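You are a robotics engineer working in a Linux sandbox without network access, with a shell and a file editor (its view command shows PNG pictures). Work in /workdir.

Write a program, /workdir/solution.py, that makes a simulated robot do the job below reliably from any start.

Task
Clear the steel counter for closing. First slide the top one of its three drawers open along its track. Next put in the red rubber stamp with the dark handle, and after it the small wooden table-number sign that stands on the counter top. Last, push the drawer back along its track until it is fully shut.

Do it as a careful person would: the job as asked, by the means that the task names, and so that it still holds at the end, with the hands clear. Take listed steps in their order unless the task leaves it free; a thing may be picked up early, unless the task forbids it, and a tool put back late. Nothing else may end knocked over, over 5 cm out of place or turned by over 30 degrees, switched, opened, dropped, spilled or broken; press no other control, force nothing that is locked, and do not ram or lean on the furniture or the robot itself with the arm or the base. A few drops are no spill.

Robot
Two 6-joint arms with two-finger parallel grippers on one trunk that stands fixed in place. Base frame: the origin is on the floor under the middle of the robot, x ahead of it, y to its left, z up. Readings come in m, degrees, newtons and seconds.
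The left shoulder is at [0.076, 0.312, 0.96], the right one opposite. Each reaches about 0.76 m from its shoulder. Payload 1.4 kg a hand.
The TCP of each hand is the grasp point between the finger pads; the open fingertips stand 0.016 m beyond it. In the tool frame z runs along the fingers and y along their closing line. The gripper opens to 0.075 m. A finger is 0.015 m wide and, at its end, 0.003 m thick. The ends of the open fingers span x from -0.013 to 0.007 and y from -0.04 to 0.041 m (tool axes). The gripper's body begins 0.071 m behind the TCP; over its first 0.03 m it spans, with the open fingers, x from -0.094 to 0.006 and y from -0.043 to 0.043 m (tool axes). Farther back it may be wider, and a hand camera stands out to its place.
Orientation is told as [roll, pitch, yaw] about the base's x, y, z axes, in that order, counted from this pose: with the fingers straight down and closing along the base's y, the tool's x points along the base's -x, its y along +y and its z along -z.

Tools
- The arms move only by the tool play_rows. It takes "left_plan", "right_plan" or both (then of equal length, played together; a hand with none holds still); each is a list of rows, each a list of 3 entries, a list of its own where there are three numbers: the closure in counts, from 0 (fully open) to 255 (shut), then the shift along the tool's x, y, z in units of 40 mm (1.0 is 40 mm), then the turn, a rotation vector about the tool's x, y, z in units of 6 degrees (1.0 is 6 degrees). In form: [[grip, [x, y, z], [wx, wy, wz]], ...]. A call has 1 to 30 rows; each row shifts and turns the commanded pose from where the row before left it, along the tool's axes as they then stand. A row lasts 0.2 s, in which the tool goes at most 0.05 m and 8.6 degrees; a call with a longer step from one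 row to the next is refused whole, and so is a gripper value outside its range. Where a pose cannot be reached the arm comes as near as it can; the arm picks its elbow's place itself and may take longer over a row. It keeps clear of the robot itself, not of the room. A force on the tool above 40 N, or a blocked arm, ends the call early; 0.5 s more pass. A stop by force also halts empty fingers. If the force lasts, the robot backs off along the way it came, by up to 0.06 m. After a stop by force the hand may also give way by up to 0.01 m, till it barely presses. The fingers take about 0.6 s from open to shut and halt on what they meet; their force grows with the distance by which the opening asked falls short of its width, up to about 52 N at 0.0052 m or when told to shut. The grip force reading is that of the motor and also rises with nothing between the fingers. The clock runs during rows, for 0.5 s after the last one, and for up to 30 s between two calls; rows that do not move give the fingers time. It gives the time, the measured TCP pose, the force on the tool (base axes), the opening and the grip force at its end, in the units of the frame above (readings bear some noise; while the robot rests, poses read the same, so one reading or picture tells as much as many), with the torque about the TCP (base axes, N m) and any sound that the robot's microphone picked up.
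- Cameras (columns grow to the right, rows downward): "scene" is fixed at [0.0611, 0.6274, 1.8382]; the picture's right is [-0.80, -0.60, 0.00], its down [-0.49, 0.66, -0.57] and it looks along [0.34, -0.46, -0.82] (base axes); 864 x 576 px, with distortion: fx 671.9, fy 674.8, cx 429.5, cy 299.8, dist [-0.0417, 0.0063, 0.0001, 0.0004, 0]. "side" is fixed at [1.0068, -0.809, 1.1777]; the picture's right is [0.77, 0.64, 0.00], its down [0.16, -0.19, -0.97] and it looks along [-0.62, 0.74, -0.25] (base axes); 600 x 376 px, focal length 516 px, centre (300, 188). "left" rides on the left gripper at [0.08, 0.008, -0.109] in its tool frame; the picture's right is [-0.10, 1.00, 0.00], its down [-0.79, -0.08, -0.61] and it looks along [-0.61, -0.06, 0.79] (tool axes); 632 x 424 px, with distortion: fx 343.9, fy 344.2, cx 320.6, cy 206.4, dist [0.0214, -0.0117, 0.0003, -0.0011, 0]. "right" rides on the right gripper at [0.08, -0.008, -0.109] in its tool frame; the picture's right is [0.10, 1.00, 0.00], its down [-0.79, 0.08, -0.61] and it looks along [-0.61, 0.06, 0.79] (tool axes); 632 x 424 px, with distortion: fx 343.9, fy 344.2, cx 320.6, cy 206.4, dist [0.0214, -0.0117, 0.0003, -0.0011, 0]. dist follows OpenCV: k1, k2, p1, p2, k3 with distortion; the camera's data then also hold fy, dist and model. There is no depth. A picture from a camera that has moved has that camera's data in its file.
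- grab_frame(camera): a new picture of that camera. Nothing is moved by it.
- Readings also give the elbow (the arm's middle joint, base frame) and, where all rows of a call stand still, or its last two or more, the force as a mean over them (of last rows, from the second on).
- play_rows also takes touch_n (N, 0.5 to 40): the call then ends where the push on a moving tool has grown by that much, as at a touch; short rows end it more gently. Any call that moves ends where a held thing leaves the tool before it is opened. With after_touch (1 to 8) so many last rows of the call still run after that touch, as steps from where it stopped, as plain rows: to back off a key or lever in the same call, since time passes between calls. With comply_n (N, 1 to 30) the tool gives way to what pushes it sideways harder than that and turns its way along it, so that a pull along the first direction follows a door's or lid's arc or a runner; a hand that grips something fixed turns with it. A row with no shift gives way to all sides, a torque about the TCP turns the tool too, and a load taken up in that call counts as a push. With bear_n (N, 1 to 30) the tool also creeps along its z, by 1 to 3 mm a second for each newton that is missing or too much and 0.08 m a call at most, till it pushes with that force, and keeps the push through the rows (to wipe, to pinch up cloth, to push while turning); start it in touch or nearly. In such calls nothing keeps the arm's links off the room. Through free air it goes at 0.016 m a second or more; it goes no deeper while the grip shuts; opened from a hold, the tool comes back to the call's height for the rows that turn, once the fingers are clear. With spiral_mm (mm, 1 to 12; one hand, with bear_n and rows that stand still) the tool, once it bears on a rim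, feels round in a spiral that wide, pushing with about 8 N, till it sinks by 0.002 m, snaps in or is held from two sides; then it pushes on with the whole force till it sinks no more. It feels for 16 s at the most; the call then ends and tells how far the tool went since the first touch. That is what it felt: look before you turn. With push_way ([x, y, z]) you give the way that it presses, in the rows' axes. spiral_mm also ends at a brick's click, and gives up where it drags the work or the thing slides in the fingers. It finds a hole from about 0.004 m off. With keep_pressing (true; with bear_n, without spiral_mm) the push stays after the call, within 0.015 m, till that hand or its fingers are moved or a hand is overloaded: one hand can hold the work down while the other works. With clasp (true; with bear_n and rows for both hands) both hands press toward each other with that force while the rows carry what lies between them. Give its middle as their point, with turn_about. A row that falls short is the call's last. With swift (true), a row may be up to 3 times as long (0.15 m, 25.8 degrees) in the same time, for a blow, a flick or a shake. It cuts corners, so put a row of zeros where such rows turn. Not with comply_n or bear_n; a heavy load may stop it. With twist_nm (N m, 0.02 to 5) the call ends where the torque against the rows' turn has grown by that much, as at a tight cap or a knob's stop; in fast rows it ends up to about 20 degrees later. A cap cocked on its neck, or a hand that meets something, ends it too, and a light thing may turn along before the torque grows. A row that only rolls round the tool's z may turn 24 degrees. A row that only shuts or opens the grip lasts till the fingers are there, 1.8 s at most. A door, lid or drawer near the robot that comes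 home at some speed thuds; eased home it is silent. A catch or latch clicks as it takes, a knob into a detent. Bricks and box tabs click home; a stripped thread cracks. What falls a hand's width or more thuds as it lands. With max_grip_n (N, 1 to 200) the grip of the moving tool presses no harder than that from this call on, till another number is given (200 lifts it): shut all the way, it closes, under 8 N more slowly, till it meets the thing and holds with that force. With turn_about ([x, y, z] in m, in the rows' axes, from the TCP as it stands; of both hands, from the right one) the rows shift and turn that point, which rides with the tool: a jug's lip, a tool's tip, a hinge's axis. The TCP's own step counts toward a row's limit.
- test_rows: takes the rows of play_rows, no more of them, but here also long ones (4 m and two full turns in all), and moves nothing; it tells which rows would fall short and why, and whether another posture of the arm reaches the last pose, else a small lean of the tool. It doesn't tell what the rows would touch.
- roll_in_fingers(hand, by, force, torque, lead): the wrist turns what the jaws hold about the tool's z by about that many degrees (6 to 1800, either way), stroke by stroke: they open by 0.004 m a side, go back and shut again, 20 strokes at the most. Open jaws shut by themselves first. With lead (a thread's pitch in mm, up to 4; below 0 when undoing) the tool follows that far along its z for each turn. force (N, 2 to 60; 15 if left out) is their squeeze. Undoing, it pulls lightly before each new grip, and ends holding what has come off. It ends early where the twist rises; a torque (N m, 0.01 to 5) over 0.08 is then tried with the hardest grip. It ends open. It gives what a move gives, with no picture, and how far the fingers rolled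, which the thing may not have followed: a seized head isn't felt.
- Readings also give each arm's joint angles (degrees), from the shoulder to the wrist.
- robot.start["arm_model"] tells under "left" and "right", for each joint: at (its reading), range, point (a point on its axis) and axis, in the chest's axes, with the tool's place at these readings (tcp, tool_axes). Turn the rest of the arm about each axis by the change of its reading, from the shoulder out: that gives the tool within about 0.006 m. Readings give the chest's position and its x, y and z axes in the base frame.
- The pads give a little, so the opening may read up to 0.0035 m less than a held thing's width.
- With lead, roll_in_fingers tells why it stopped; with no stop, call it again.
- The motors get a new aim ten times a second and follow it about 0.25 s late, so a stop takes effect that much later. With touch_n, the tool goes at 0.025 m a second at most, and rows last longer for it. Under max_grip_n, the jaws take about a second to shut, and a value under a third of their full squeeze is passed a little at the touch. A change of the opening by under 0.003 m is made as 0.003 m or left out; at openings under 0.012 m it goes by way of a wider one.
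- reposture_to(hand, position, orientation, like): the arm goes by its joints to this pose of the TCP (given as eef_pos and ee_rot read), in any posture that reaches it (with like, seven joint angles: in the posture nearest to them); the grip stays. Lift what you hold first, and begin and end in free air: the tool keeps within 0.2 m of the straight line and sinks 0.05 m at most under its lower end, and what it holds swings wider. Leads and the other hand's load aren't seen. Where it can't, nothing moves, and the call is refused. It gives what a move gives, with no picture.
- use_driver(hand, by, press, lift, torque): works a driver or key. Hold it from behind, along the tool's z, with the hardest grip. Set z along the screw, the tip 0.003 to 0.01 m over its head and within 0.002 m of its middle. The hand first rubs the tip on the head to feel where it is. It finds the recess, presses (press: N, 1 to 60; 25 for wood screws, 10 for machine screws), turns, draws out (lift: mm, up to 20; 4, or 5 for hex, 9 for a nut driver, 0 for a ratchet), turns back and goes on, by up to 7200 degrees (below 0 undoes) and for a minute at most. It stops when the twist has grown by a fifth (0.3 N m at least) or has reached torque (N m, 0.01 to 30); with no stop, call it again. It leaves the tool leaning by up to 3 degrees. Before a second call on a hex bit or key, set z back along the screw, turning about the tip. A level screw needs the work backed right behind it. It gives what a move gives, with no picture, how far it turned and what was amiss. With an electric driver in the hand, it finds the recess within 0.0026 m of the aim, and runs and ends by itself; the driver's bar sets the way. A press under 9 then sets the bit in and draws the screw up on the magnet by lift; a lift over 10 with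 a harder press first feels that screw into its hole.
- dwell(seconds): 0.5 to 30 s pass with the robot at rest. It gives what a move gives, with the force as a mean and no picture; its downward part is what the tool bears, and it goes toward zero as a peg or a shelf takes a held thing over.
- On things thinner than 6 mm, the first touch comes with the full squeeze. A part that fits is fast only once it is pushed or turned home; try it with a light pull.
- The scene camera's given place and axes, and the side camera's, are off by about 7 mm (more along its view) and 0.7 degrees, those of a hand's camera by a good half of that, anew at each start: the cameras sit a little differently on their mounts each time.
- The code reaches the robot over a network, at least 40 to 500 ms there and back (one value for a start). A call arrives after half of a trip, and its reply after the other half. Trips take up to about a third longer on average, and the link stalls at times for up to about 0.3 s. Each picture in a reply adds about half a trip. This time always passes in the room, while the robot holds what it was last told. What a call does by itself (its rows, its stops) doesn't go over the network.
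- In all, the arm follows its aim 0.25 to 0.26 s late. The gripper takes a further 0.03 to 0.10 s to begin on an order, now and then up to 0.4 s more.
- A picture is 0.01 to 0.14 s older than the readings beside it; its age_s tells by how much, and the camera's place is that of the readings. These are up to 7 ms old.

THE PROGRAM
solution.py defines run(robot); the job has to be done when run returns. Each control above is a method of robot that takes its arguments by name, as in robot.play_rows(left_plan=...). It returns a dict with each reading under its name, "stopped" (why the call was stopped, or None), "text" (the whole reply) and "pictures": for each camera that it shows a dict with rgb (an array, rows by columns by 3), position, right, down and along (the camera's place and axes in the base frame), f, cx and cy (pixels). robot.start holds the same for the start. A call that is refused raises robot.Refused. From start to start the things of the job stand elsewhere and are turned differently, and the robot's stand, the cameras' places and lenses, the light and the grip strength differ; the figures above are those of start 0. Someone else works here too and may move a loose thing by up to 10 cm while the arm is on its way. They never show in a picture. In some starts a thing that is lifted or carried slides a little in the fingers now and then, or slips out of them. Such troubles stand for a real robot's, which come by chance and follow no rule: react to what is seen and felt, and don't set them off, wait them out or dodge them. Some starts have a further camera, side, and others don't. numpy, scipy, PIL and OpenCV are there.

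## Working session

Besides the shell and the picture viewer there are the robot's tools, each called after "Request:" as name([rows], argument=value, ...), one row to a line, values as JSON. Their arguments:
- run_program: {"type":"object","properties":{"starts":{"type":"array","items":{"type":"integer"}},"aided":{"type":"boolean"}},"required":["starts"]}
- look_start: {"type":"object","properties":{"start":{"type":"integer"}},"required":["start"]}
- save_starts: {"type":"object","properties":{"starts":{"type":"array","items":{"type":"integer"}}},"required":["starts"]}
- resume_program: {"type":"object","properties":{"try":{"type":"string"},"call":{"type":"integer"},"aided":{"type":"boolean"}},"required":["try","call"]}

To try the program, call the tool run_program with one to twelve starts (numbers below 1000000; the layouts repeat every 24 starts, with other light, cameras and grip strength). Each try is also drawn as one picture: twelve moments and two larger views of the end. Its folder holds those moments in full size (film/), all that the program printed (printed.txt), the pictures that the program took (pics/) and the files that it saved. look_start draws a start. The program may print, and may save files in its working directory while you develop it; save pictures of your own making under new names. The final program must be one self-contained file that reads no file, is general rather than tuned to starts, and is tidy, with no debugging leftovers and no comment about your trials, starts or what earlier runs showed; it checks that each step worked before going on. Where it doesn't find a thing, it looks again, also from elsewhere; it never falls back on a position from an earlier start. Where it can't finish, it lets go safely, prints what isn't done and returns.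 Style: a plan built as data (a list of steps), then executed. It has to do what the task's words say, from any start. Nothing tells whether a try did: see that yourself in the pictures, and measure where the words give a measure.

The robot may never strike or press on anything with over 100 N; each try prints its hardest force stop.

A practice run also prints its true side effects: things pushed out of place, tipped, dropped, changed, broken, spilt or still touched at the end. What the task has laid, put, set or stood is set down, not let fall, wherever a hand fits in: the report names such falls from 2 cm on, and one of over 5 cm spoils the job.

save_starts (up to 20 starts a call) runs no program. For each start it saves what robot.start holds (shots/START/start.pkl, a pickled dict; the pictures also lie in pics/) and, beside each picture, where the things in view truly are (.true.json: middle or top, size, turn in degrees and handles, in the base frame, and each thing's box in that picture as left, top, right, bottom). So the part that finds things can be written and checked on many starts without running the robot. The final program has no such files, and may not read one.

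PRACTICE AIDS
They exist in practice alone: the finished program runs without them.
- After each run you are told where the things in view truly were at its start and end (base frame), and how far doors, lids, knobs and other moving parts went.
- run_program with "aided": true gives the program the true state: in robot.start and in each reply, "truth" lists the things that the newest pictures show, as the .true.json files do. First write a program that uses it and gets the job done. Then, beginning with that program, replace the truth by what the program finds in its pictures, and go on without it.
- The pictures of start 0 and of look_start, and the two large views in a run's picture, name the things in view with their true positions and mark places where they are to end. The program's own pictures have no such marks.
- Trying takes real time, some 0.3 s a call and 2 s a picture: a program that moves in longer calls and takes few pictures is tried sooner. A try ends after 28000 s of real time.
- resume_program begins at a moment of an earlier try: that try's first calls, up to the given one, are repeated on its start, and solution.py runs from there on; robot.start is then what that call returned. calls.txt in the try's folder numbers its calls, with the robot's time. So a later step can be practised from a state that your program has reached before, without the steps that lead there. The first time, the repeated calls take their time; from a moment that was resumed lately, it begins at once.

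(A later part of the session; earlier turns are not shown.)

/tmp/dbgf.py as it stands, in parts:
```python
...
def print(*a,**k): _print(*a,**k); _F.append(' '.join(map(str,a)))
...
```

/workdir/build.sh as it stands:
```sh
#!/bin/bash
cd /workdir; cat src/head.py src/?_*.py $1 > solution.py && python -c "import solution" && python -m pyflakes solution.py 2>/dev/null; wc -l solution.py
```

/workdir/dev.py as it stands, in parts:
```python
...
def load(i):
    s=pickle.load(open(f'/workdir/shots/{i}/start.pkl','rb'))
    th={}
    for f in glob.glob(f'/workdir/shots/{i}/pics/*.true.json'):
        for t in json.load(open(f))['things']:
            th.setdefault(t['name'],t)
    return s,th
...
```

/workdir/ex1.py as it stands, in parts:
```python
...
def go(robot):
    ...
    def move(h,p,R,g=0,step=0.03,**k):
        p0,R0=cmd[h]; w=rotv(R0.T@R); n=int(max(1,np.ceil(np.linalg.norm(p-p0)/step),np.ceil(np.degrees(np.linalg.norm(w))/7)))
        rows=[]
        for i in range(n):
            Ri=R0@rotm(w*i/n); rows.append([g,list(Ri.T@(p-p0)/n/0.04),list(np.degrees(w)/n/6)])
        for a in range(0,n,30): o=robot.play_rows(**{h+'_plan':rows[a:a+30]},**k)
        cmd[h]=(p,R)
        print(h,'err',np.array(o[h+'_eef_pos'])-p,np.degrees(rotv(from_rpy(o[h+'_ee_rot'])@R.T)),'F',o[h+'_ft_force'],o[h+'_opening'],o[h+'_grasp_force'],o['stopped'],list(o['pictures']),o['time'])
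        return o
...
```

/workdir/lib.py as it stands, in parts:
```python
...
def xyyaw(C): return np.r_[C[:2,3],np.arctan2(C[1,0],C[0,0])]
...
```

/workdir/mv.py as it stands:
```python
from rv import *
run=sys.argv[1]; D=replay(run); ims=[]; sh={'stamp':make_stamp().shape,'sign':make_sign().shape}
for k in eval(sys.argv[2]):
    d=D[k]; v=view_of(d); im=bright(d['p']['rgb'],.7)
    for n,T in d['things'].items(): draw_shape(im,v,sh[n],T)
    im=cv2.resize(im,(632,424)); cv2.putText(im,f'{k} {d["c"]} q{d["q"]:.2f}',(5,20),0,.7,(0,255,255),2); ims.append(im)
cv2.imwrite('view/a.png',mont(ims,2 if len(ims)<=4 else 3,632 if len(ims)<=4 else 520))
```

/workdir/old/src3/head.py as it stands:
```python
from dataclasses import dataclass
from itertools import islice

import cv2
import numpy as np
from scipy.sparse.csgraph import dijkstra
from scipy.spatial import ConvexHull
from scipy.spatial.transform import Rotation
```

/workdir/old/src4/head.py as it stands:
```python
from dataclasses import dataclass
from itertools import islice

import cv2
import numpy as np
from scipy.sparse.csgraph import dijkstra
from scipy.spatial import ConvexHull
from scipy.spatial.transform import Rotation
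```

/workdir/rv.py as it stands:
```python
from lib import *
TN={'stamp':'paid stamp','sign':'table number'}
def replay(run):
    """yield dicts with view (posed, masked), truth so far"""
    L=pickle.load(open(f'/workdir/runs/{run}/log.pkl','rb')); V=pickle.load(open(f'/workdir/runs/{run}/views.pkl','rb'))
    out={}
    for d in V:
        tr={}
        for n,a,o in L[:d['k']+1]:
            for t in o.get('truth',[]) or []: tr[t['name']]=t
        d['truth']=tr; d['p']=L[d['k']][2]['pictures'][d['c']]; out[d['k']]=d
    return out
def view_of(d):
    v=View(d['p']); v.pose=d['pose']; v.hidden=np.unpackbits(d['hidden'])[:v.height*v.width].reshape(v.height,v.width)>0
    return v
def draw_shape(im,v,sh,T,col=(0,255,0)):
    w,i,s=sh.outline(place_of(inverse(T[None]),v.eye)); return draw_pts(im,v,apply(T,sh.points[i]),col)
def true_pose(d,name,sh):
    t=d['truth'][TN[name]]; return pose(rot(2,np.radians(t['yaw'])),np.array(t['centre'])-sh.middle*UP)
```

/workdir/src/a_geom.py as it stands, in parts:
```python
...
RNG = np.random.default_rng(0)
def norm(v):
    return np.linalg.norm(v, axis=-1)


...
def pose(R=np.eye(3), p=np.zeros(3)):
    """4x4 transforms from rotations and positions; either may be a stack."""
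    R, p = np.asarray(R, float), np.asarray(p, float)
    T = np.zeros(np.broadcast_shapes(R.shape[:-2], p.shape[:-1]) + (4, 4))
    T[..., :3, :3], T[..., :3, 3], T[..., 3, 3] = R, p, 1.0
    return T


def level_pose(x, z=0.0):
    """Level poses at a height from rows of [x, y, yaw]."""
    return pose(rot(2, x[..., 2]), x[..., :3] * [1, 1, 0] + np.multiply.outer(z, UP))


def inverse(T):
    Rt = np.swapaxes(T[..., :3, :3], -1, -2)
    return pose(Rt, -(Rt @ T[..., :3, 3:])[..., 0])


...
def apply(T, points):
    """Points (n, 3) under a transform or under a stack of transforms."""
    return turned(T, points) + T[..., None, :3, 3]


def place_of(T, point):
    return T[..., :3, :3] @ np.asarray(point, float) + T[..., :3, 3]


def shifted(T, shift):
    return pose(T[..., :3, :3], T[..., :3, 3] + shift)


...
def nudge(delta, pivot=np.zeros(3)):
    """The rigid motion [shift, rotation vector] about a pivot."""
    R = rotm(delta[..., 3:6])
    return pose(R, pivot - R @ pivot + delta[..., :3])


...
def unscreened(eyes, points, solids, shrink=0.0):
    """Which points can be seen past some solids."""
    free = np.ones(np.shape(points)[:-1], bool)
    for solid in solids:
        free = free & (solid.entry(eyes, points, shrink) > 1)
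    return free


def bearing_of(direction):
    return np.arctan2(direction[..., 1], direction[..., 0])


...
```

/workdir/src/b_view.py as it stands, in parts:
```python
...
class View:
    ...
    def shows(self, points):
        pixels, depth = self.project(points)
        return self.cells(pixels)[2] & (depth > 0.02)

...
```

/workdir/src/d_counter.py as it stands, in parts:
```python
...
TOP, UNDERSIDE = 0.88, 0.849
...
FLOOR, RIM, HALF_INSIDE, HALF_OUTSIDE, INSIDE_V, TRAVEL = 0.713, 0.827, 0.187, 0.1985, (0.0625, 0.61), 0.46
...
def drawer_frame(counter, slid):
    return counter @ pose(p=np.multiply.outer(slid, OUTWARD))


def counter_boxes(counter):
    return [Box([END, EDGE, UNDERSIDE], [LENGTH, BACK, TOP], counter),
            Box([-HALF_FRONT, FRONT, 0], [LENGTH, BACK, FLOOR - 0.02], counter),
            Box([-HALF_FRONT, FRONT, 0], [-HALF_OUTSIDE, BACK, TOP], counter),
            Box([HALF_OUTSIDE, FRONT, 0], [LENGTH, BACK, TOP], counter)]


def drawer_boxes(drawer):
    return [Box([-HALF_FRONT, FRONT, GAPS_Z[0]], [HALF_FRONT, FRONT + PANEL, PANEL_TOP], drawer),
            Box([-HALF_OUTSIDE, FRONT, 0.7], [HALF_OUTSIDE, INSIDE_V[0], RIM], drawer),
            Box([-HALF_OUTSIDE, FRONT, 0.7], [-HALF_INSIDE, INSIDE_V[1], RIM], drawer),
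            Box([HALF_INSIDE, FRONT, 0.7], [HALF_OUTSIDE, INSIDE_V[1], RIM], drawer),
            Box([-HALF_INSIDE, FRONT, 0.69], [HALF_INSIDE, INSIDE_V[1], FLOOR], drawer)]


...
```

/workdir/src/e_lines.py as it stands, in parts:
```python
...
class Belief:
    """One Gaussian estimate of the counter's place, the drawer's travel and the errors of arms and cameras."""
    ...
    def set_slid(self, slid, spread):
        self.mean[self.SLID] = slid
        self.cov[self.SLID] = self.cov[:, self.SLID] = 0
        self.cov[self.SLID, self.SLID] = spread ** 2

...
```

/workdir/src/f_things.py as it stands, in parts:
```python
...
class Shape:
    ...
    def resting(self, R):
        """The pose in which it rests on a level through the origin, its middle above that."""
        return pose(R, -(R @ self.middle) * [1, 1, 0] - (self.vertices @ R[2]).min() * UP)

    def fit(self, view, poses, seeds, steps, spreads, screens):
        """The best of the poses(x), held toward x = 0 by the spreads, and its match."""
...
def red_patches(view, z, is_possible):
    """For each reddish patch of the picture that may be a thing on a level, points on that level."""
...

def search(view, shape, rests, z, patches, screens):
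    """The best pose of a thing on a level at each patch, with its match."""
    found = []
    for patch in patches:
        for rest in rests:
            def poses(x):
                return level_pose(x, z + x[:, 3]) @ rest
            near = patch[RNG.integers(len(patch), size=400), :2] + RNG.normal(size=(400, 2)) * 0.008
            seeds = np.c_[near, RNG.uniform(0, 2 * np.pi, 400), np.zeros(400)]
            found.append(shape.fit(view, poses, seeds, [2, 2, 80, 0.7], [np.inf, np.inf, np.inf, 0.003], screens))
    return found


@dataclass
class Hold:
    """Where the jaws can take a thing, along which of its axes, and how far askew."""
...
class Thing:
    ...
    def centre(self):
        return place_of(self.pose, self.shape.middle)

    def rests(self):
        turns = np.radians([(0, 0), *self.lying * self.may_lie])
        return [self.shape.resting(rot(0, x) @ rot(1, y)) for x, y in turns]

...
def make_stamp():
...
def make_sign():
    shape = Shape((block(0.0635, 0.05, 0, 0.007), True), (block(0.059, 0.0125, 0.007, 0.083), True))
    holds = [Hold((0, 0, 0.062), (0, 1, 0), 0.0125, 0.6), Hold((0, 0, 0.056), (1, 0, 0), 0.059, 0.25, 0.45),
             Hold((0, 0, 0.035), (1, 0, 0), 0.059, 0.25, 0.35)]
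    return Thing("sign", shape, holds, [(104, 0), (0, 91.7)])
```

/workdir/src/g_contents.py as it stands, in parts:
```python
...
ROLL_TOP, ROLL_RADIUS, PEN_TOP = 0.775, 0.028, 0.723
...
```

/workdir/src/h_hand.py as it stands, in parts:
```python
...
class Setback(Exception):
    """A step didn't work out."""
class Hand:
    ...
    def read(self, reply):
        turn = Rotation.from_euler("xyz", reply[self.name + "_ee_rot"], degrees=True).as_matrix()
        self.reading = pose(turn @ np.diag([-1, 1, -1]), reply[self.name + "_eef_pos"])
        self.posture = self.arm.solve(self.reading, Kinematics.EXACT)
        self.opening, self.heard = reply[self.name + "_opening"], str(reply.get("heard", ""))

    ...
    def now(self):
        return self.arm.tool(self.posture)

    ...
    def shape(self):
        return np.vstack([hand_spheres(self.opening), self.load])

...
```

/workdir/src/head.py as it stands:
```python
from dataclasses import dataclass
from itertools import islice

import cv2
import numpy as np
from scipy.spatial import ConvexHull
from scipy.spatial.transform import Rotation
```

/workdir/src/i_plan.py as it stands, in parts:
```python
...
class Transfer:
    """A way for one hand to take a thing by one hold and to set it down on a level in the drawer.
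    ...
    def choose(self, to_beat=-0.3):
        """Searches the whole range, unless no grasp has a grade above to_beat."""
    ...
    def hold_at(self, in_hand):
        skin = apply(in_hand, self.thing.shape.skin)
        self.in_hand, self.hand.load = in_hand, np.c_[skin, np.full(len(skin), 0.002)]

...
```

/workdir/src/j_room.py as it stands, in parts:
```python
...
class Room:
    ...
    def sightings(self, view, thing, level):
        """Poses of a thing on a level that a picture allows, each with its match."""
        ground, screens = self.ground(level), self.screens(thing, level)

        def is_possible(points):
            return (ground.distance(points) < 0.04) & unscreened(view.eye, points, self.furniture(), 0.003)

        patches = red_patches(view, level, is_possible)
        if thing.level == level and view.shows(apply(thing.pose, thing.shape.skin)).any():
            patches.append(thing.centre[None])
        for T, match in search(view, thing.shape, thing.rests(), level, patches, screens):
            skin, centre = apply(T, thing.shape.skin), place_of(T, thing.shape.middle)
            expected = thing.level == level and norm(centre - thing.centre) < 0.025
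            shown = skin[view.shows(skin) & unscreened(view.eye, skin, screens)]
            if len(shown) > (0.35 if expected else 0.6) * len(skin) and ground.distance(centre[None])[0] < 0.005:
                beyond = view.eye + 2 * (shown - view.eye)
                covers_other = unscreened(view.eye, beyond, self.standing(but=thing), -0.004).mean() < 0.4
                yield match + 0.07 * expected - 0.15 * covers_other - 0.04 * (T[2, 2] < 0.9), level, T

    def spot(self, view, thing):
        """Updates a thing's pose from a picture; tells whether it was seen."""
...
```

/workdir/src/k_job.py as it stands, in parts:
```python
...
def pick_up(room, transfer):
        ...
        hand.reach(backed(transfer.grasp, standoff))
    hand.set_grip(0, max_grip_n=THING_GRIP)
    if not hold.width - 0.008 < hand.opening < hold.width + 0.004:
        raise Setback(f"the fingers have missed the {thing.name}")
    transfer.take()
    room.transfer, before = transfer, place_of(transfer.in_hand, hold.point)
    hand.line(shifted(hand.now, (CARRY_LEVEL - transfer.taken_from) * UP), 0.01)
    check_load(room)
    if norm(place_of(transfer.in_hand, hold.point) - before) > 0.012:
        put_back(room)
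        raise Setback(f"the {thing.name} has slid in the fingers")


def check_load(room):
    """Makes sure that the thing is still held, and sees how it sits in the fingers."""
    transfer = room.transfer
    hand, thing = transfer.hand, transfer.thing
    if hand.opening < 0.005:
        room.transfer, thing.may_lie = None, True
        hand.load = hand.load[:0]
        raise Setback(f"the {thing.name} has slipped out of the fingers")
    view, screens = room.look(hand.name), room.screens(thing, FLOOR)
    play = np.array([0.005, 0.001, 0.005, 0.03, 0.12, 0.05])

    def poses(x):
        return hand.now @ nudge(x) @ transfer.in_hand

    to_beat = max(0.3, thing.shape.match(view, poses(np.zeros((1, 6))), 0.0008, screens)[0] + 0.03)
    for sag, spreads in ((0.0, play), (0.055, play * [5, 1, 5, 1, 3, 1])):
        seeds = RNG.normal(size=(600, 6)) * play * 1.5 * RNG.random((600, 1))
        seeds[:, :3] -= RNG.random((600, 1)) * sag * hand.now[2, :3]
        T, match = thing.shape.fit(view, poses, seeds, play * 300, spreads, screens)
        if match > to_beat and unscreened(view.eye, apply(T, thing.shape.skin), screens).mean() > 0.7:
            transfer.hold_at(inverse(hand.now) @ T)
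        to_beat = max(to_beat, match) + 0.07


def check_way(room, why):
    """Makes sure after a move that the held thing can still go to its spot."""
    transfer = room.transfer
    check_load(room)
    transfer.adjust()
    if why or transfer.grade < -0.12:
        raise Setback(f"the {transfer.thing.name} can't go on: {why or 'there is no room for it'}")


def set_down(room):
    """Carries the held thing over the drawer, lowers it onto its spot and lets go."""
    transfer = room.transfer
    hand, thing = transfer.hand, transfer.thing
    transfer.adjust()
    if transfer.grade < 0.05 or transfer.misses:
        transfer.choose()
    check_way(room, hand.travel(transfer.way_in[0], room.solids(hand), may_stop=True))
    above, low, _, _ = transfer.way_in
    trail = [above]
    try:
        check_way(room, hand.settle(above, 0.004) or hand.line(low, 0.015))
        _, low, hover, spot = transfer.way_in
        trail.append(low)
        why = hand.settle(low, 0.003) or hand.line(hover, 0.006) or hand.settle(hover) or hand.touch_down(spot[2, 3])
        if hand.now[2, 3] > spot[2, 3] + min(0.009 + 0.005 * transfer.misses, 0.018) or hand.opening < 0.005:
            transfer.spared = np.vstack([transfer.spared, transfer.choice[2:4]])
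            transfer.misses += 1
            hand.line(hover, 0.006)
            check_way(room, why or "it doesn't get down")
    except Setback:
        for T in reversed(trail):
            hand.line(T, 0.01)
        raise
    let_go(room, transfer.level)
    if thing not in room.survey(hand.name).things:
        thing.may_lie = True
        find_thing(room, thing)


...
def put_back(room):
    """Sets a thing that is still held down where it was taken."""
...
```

```bash
cd /workdir && export OMP_NUM_THREADS=1; awk '/plan stamp/{f=1} f' runs/011_start45/dbg.txt | grep -v "sees sign\|look scene\|look side" | cut -c1-130 | head -36; echo ...; tail -12 runs/011_start45/dbg.txt | cut -c1-130; echo == 64; awk '/doesn.t show/{f=1} f' runs/011_start64/dbg.txt | grep -v "look \|sees stamp\|reach miss" | cut -c1-150 | head -24
```

```text
[41 90s] plan stamp left level 0.713 h0 g 0.64 tilt -43 spot ( -36,224) tuck  0
[43 101s] look left q 0.38 n 1.3 slid 0.3950 bar err [-0.1  1.8  0. ] slid err 4.3
[43 101s]    sees stamp m 0.48 [0.5792 0.2838 0.9152] upright err [-5. -2. -1.] yaw 2 tilt 0
[43 101s] adjust stamp left level 0.713 h0 g 0.64 tilt -43 spot ( -36,225) tuck  0
[45 109s] grip left 0.066 -> 0.066
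[46 109s] look left q 0.25 n 1.2 slid 0.3949 bar err [-0.1  1.7  0. ] slid err 4.2
[46 109s]    sees stamp m 0.45 [0.5835 0.288  0.9156] upright err [-0.  2. -0.] yaw 0 tilt 0
[46 109s] adjust stamp left level 0.713 h0 g 0.64 tilt -43 spot ( -36,225) tuck  0
[50 117s] reach miss [-0.2  0.2 -0. ]
[51 117s] look left q 0.11 n 0.2 slid 0.3949 bar err [-0.1  1.7  0. ] slid err 4.2
[51 117s]    sees stamp m 0.35 [0.5853 0.2893 0.9152] upright err [ 1.  3. -1.] yaw 53 tilt 0
[51 117s] adjust stamp left level 0.713 h0 g 0.64 tilt -43 spot ( -36,225) tuck  0
[53 121s] reach miss [-0.8  0.   0.2]
[54 124s] grip left 0 -> 0.0284
[54 124s]    held stamp open 0.0284 point [-2.7 -0.  -1.2] lean 0.0 err [ 2.  2. -2.] yaw 53 tilt 1
[56 125s] look left q 0.10 n 0.2 slid 0.3949 bar err [-0.1  1.7  0. ] slid err 4.2
[56 125s]    held stamp open 0.0284 point [-6.6  0.3  4.1] lean 6.7 err [ 4.  6. -2.] yaw 51 tilt 1
[56 125s] adjust stamp left level 0.713 h0 g 0.69 tilt -44 spot ( -38,230) tuck  0
[58 132s] look left q 0.25 n 2.1 slid 0.3949 bar err [-0.2  1.7  0. ] slid err 4.2
[58 132s]    held stamp open 0.0284 point [-8.  -0.4  6.5] lean 11.0 err [ 5. -6.  2.] yaw 50 tilt 7
[58 132s] adjust stamp left level 0.713 h0 g 0.27 tilt -44 spot ( -39,228) tuck  0
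[62 140s] look left q 0.00 n 0.0 slid 0.3949 bar err [-0.2  1.7  0. ] slid err 4.2
[62 140s]    held stamp open 0.0284 point [-5.3 -0.3  6.1] lean 10.7 err [ 3.  0. -2.] yaw 50 tilt 19
[62 140s] adjust stamp left level 0.713 h0 g -0.89 tilt -44 spot ( -35,222) tuck  0
put the stamp into the drawer: the stamp can't go on: there is no room for it
[63 145s] adjust stamp left level 0.713 h0 g -0.89 tilt -44 spot ( -35,222) tuck  0
[65 149s] look left q 0.35 n 2.9 slid 0.3951 bar err [-0.3  1.6  0. ] slid err 4.4
[65 149s]    held stamp open 0.0284 point [-8.  -0.8  7. ] lean 6.8 err [ 6. -1.  2.] yaw 52 tilt 28
[65 149s] adjust stamp left level 0.713 h0 g -0.68 tilt -72 spot ( -89,307) tuck 50
put the stamp into the drawer: the stamp can't go on: there is no room for it
[65 149s] adjust stamp left level 0.713 h0 g -0.68 tilt -72 spot ( -89,307) tuck 50
[67 155s] look left q 0.28 n 1.3 slid 0.3951 bar err [-0.4  1.6  0. ] slid err 4.4
[67 155s]    held stamp open 0.0284 point [-8.3 -0.8  8.5] lean 3.0 err [ 7. -2.  3.] yaw 55 tilt 21
[67 155s] adjust stamp left level 0.713 h0 g -0.42 tilt  43 spot ( -45,237) tuck  0
put the stamp into the drawer: the stamp can't go on: there is no room for it
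[67 155s] adjust stamp left level 0.713 h0 g -0.42 tilt  43 spot ( -45,237) tuck  0
...
[73 165s] look left q 0.28 n 0.9 slid 0.3950 bar err [-0.4  1.8  0. ] slid err 4.3
[73 165s] adjust stamp left level 0.713 h0 g -0.42 tilt  10 spot ( -45,239) tuck  4
put the stamp into the drawer: the stamp can't go on: there is no room for it
[73 165s] adjust stamp left level 0.713 h0 g -0.42 tilt  10 spot ( -45,239) tuck  4
[75 169s] look left q 0.28 n 0.8 slid 0.3950 bar err [-0.4  1.8  0. ] slid err 4.3
[75 169s] adjust stamp left level 0.713 h0 g -0.42 tilt  10 spot ( -45,239) tuck  4
put the stamp into the drawer: the stamp can't go on: there is no room for it
[81 183s] let go: lowest 0.8821 lag [ -2.6   1.2 -12.7] force [-1.1, 0.9, 3.1] err [4. 2. 0.] yaw 55 tilt 25
[82 184s] grip left 0.05 -> 0.0505
[85 193s] grip left 0.075 -> 0.0749
Not done: put the stamp into the drawer; put the sign into the drawer; push the drawer shut; draw the hands clear.
[85 193s] cpu 51
== 64
put the sign into the drawer: the sign doesn't show where it was
[97 309s] grip left 0.075 -> 0.075
[98 309s]    sees sign m 0.63 [ 0.4451 -0.0501  0.9218] upright err [ 0. -2.  1.] yaw 1 tilt 0
[98 309s] plan sign right level 0.723 h0 g 0.15 tilt -43 spot ( -95,149) tuck  0
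[99 309s]    sees sign m 0.63 [ 0.4456 -0.0513  0.9206] upright err [ 1. -3. -0.] yaw 1 tilt 0
[100 309s]    sees sign m 0.69 [ 0.4371 -0.0527  0.9206] upright err [-8. -5. -0.] yaw -3 tilt 0
[105 347s] plan sign right level 0.723 h0 g 0.15 tilt -43 spot ( -97,150) tuck  0
[107 364s]    sees sign m 0.62 [ 0.4448 -0.048   0.9201] upright err [-0. -0. -1.] yaw -0 tilt 0
[107 364s] adjust sign right level 0.723 h0 g 0.15 tilt -43 spot ( -97,150) tuck  0
[109 373s] grip right 0.0485 -> 0.0497
[110 373s]    sees sign m 0.46 [ 0.4424 -0.0465  0.9253] upright err [-3.  2.  4.] yaw -0 tilt 0
[110 373s] adjust sign right level 0.723 h0 g 0.15 tilt -43 spot ( -97,150) tuck  0
[115 382s]    sees sign m 0.50 [ 0.4444 -0.0473  0.9253] upright err [-1.  1.  4.] yaw -0 tilt 0
[115 382s] adjust sign right level 0.723 h0 g 0.15 tilt -43 spot ( -97,150) tuck  0
[118 392s] grip right 0 -> 0.0134
[118 392s]    held sign open 0.0134 point [-5.1  0.  -2. ] lean 0.0 err [-1.  3.  3.] yaw -0 tilt 1
[120 394s]    held sign open 0.0134 point [-6.3  0.1 -0.1] lean 3.2 err [2. 1. 3.] yaw -0 tilt 2
[120 394s] adjust sign right level 0.723 h0 g 0.16 tilt -43 spot ( -97,150) tuck  0
[121 398s]   !! stopped in row 6 (right hand): the held thing left the tool; the commanded pose is now the measured one | None | []
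put the sign into the drawer: the sign has slipped out of the fingers
[123 405s] grip right 0.075 -> 0.075
[124 405s]    sees sign m 0.60 [ 0.4195 -0.1051  0.9215] upright err [ 1. -3.  1.] yaw -1 tilt 0
[124 405s] plan sign right level 0.723 h0 g 0.17 tilt -20 spot ( -89,144) tuck  0
[125 405s]    sees sign m 0.60 [ 0.4195 -0.1054  0.9211] upright err [ 1. -3.  0.] yaw -2 tilt 0
```

```bash
cd /workdir && export OMP_NUM_THREADS=1; python mv.py 011_start45 "[46,51,56,62]"
```

```text
(no output)
```

View /workdir/view/a.png

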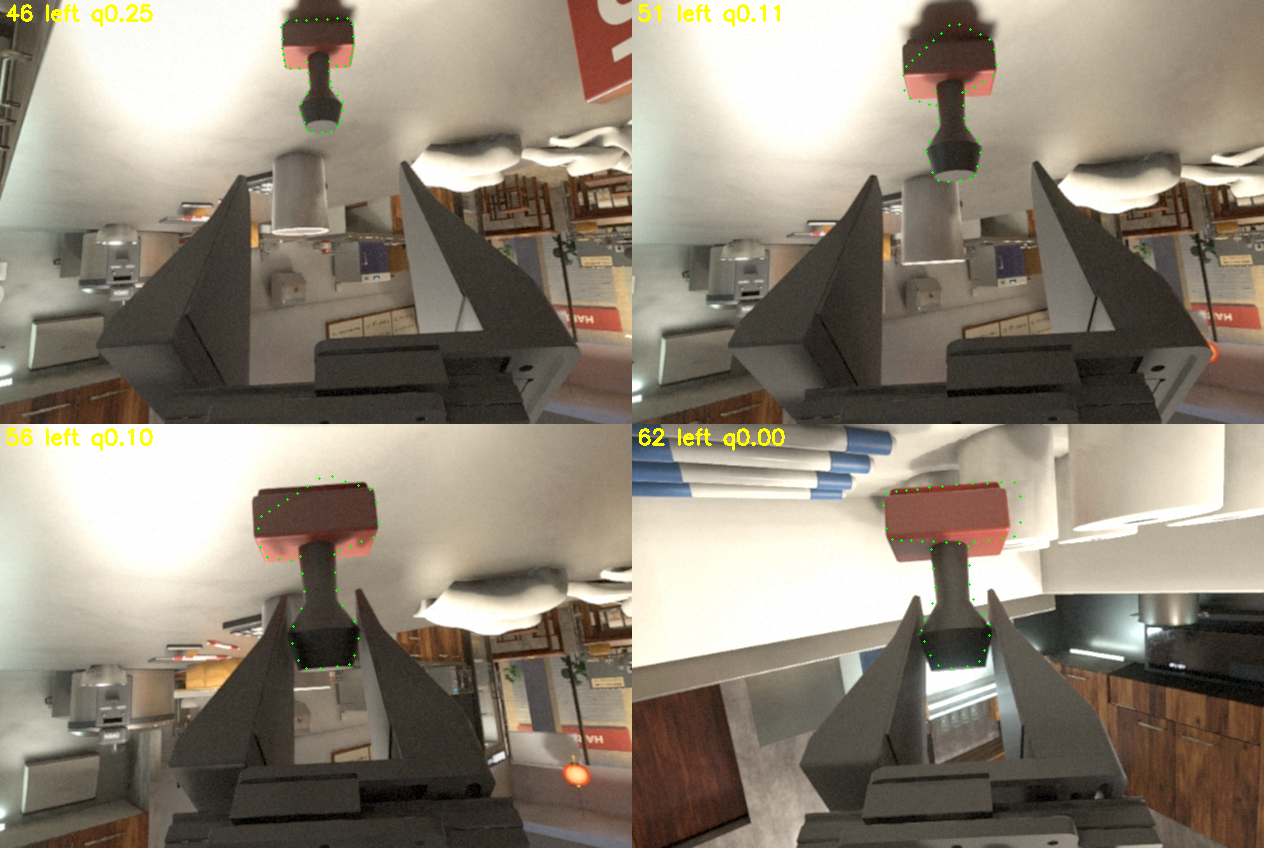

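```bash
cd /workdir && export OMP_NUM_THREADS=1; cat t16.py | head -40; python - <<'E'
from rv import *
D=replay('011_start45'); d=D[51]; v=view_of(d); S=make_stamp().shape; P=D[46]['things']['stamp']
def poses(x): return pose(p=x[:,[0,1,3]])@nudge(np.outer(x[:,2],[0,0,0,0,0,1]),place_of(P,S.middle))@P
for i in range(3):
    T,m=S.fit(v,poses,RNG.normal(size=(300,4))*[.006,.006,.08,.002],[2,2,40,.7],[.01,.01,.15,.003],[]); print(m,np.degrees(bearing_of(T[:3,0])-bearing_of(P[:3,0])),T[:3,3]-P[:3,3])
E
```

```text
from rv import *
run=sys.argv[1]; D=replay(run); 
class R0(Room):
    def __init__(s): s.things={t.name:t for t in (make_sign(),make_stamp())}
for k,d in D.items():
    if k<int(sys.argv[2]) or k>int(sys.argv[3]): continue
    R=R0(); R.belief=Belief(xyyaw(d['counter'])); R.belief.set_slid(d['slid'],.001); v=view_of(d)
    for n,t in R.things.items():
        T=true_pose(d,n,t.shape); z=T[2,3]; t.pose=shifted(T,[.004,0,0]); t.level=TOP if abs(z-TOP)<.004 else FLOOR if abs(z-FLOOR)<.004 else None
    o='%3d %5s'%(k,d['c']); t0=time.time()
    for n,t in R.things.items():
        if not t.level: o+=' | held'; continue
        f=sorted(R.sightings(v,t,t.level),key=lambda f:-f[0]); T0=true_pose(d,n,t.shape)
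        good=[x for x in f if norm(x[2][:3,3]-T0[:3,3])<.02]; bad=[x for x in f if norm(x[2][:3,3]-T0[:3,3])>=.02]
        o+=' | %s %s wrong %.2f'%(n,'%.2f %s'%(good[0][0],((good[0][2][:3,3]-T0[:3,3])*1e3).round()) if good else '-',bad[0][0] if bad else 0)
    print(o,'%.1fs'%(time.time()-t0))
0.4469473908203205 1.2237203104017138 [ 0.0015  0.0022 -0.0007]
0.4458709575945258 -0.6422690817698417 [ 0.0015  0.0021 -0.0008]
0.447924817561684 -0.47705062929726333 [ 0.0015  0.0022 -0.0009]
```

```bash
cd /workdir && python - <<'E'
p='src/f_things.py'; s=open(p).read()
a=s.index('def search('); b=s.index('@dataclass\nclass Hold')
s=s[:a]+'''def search(view, shape, rest, z, patch, screens, turn=np.pi):
    """The best pose of a thing on a level at a patch, turned up to so far from a resting pose, and its match."""
    def poses(x):
        return level_pose(x, z + x[:, 3]) @ rest

    near = patch[RNG.integers(len(patch), size=600), :2] + RNG.normal(size=(600, 2)) * 0.008
    seeds = np.c_[near, RNG.uniform(-turn, turn, 600), np.zeros(600)]
    return shape.fit(view, poses, seeds, [2, 2, 25 * turn + 15, 0.7], [np.inf, np.inf, 2 * turn, 0.003], screens)


'''+s[b:]
open(p,'w').write(s)

p='src/j_room.py'; s=open(p).read()
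s=s.replace('''        patches = red_patches(view, level, is_possible)
        if thing.level == level and view.shows(apply(thing.pose, thing.shape.skin)).any():
            patches.append(thing.centre[None])
        for T, match in search(view, thing.shape, thing.rests(), level, patches, screens):
''','''        patches, fits = red_patches(view, level, is_possible), []
        if thing.level == level and view.shows(apply(thing.pose, thing.shape.skin)).any():
            patches.append(thing.centre[None])
            as_before = thing.shape.resting(thing.pose[:3, :3])
            T, match = search(view, thing.shape, as_before, level, patches[-1], screens, turn=0.1)
            fits.append((T, match + 0.02))
        fits += [search(view, thing.shape, rest, level, patch, screens) for patch in patches for rest in thing.rests()]
        for T, match in fits:
''')
open(p,'w').write(s)

p='src/k_job.py'; s=open(p).read()
a=s.index('    play = np.array([0.005, 0.001'); b=s.index('def check_way(')
s=s[:a]+'''    upward, play = hand.now[2, :3], np.array([0.005, 0.001, 0.005, 0.1, 0.2])

    def poses(x):
        """From rows of [shift in the tool's axes, swing between the pads, turn about the vertical]."""
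        return hand.now @ nudge(np.c_[x[:, :3], x[:, 3:4] * [0, 1, 0] + x[:, 4:] * upward]) @ transfer.in_hand

    to_beat = max(0.3, thing.shape.match(view, poses(np.zeros((1, 5))), 0.0008, screens)[0] + 0.03)
    for sag, scale in ((0.0, np.array([1, 1, 1, 0.1, 1])), (0.055, np.array([5, 1, 5, 3, 1]))):
        steps = play * np.minimum(scale, 1.5)
        seeds = RNG.normal(size=(600, 5)) * steps * 1.5 * RNG.random((600, 1))
        seeds[:, :3] -= RNG.random((600, 1)) * sag * upward
        T, match = thing.shape.fit(view, poses, seeds, steps * 250, play * scale, screens)
        if match > to_beat and unscreened(view.eye, apply(T, thing.shape.skin), screens).mean() > 0.7:
            transfer.hold_at(inverse(hand.now) @ T)
        to_beat = max(to_beat, match) + 0.08


'''+s[b:]
s=s.replace('''        transfer.choose()
    check_way(room, hand.travel''','''        transfer.choose()
    if transfer.grade < -0.12 or transfer.misses > 2:
        put_back(room)
        raise Setback(f"there is no place for the {thing.name} as it is held")
    check_way(room, hand.travel''')
open(p,'w').write(s)
E
export OMP_NUM_THREADS=1; python t27.py; cat > t28.py <<'E'
from rv import *
TH={'stamp':make_stamp(),'sign':make_sign()}; rows=[]
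for e in pickle.load(open('held.pkl','rb')):
    if e['run'].startswith('010'): continue
    d=e['d']; v=view_of(d); C=d['counter']
    class H: now=d['tool']; opening=.02; name=d['c']
    class R:
        look=staticmethod(lambda n:v); screens=staticmethod(lambda t,l:[s for s in counter_boxes(C)+drawer_boxes(drawer_frame(C,d['slid'])) if s.top>FLOOR+.002])
    if e['first']: T=Transfer(R,H,TH[e['name']],None,FLOOR,None); T.hold_at(e['ih'])
    T.hand=H; R.transfer=T; check_load(R); dd=T.in_hand@inverse(e['ih'])
    sl=1e3*norm(place_of(T.in_hand,e['H'])-place_of(e['ih'],e['H'])); ln=np.degrees(np.arccos(min(1,T.in_hand[:3,2]@e['ih'][:3,2])))
    rows.append((sl,ln))
    if sl>9 or ln>3: print(e['run'],e['k'],e['name'],'first' if e['first'] else '','slid %.0f lean %.0f'%(sl,ln),'true tilt',d['truth'][TN[e['name']]].get('tilt'))
print(len(rows),np.percentile(rows,[50,90,98],axis=0))
E
python t28.py
```

```text
205
007_start11 52 stamp  slid 9 lean 1 true tilt 2
007_start12 78 sign first slid 9 lean 0 true tilt 1
008_start13 97 sign  slid 10 lean 1 true tilt 3
008_start13 100 sign  slid 10 lean 1 true tilt 0
008_start4 60 stamp first slid 11 lean 4 true tilt 10
008_start4 62 stamp  slid 11 lean 3 true tilt 3
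008_start4 65 stamp  slid 11 lean 3 true tilt 1
009_start5 94 sign first slid 4 lean 7 true tilt 0
009_start5 96 sign  slid 7 lean 7 true tilt 7
009_start5 99 sign  slid 7 lean 7 true tilt 9
009_start9 91 sign first slid 41 lean 2 true tilt 1
011_start60 82 sign first slid 10 lean 0 true tilt 2
011_start60 84 sign  slid 10 lean 0 true tilt 6
011_start60 88 sign  slid 10 lean 0 true tilt 5
198 [[ 2.6607  0.1666]
 [ 7.4818  0.7217]
 [10.2402  3.4627]]
```

```bash
cd /workdir && sed -i 's/hold.point) - before) > 0.012:/hold.point) - before) > 0.015:/' src/k_job.py && cat > t29.py <<'E'
from rv import *
import os
class R0(Room):
    def __init__(s): s.things={t.name:t for t in (make_sign(),make_stamp())}
n=0; bad=0; miss=0
for run in sys.argv[1:]:
    D=replay(run); R=R0(); L=pickle.load(open(f'/workdir/runs/{run}/log.pkl','rb'))
    for k,d in D.items():
        if d['slid']<.1 or not all(m in d['truth'] for m in TN.values()): continue
        last=[x for _,a,x in L[:k] if 'time' in x][-1]
        if d['c'] in('left','right') and last[d['c']+'_opening']<.062 and abs(last[d['c']+'_grasp_force'])>5: 
            for nm,t in R.things.items():
                if norm(np.array(d['truth'][TN[nm]]['centre'])-d['tool'][:3,3])<.06: t.level=None
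            continue
        R.belief=Belief(xyyaw(d['counter'])); R.belief.set_slid(d['slid'],.001); v=view_of(d); fresh={t['name'] for t in L[k][2]['truth']}
        for nm,t in R.things.items():
            T0=true_pose(d,nm,t.shape)
            if t.level is None and t.pose is not None: t.pose=shifted(T0,[.004,0,0]); t.level=FLOOR if T0[2,3]<.718 else PEN_TOP if T0[2,3]<.75 else TOP
            seen=R.spot(v,t)
            if seen:
                n+=1; e=(t.pose[:3,3]-T0[:3,3])*1e3; y=(np.degrees(bearing_of(t.pose[:3,0])-bearing_of(T0[:3,0]))+90)%180-90
                if norm(e)>14 or abs(y)>12: bad+=1; print(run,k,d['c'],nm,'lvl',t.level,e.round(),round(y),'' if TN[nm] in fresh else 'stale',flush=True)
            elif nm in d['things']: miss+=1; print(run,k,d['c'],nm,'lost')
print(n,bad,miss)
E
export OMP_NUM_THREADS=1; (python t29.py 011_start{23,44,45,46,62} 009_start{3,5,7,15} > /tmp/a.txt &  python t29.py 011_start{64,59,60,57,49} 009_start{17,18,19} > /tmp/b.txt; wait); cat /tmp/a.txt /tmp/b.txt
```

```text
011_start44 37 left stamp lvl 0.88 [ -4. -16.   1.] 4 
011_start62 96 left stamp lvl 0.713 [ 10. -15.  -2.] -2 
009_start3 33 left sign lvl 0.88 [14. 21.  2.] -1 
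009_start3 33 left stamp lvl 0.88 [20. 17.  3.] 0 
009_start3 98 left sign lost
009_start3 98 left stamp lvl 0.713 [ 3. -7.  1.] 12 
009_start5 47 left stamp lost
009_start7 46 left sign lvl 0.88 [65.  8.  0.] -15 
150 6 2
011_start64 82 scene stamp lvl 0.713 [-0. -4.  1.] 47 
011_start64 83 scene stamp lvl 0.713 [-0. -1.  3.] 46 
011_start64 84 scene stamp lvl 0.713 [ 0. -5.  0.] 47 
011_start64 95 left stamp lvl 0.713 [ 4. -8. -0.] 54 
011_start64 98 scene stamp lvl 0.713 [-1. -1.  1.] 48 
011_start64 99 scene stamp lvl 0.713 [-1. -1.  4.] 48 
011_start64 110 right stamp lvl 0.713 [-0. -6.  2.] 56 
011_start64 115 right stamp lvl 0.713 [ 1. -5.  3.] 69 
011_start64 124 scene stamp lvl 0.713 [ 0. -3.  2.] 56 
011_start64 125 scene stamp lvl 0.713 [-0. -3.  2.] 53 
011_start64 128 right sign lvl 0.88 [14.  5. -4.] 3 
011_start64 136 left stamp lvl 0.713 [  6. -11.   0.] 69 
011_start64 140 left stamp lvl 0.713 [  7. -12.   1.] 70 
011_start64 162 scene stamp lvl 0.713 [ 1. -2.  2.] 43 
011_start59 38 left sign lvl 0.88 [ 8. 20. -5.] -8 
011_start49 34 left sign lvl 0.88 [23. 15. -8.] 6 
011_start49 102 left stamp lvl 0.713 [ 4. -0.  1.] -13 
011_start49 106 scene sign lost
009_start17 33 left sign lvl 0.88 [-18. -30.  -4.] -5 
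009_start17 33 left stamp lvl 0.88 [-16. -22.  -2.] 1 
009_start19 33 left sign lvl 0.88 [-26. -40.  -1.] 6 
009_start19 33 left stamp lost
009_start19 42 left sign lvl 0.88 [18.  9. -6.] 3 
009_start19 45 left stamp lvl 0.88 [14.  1. -3.] 6 
167 22 2
```

```bash
cd /workdir && ./build.sh dbg.py
```

```text
1925 solution.py
```

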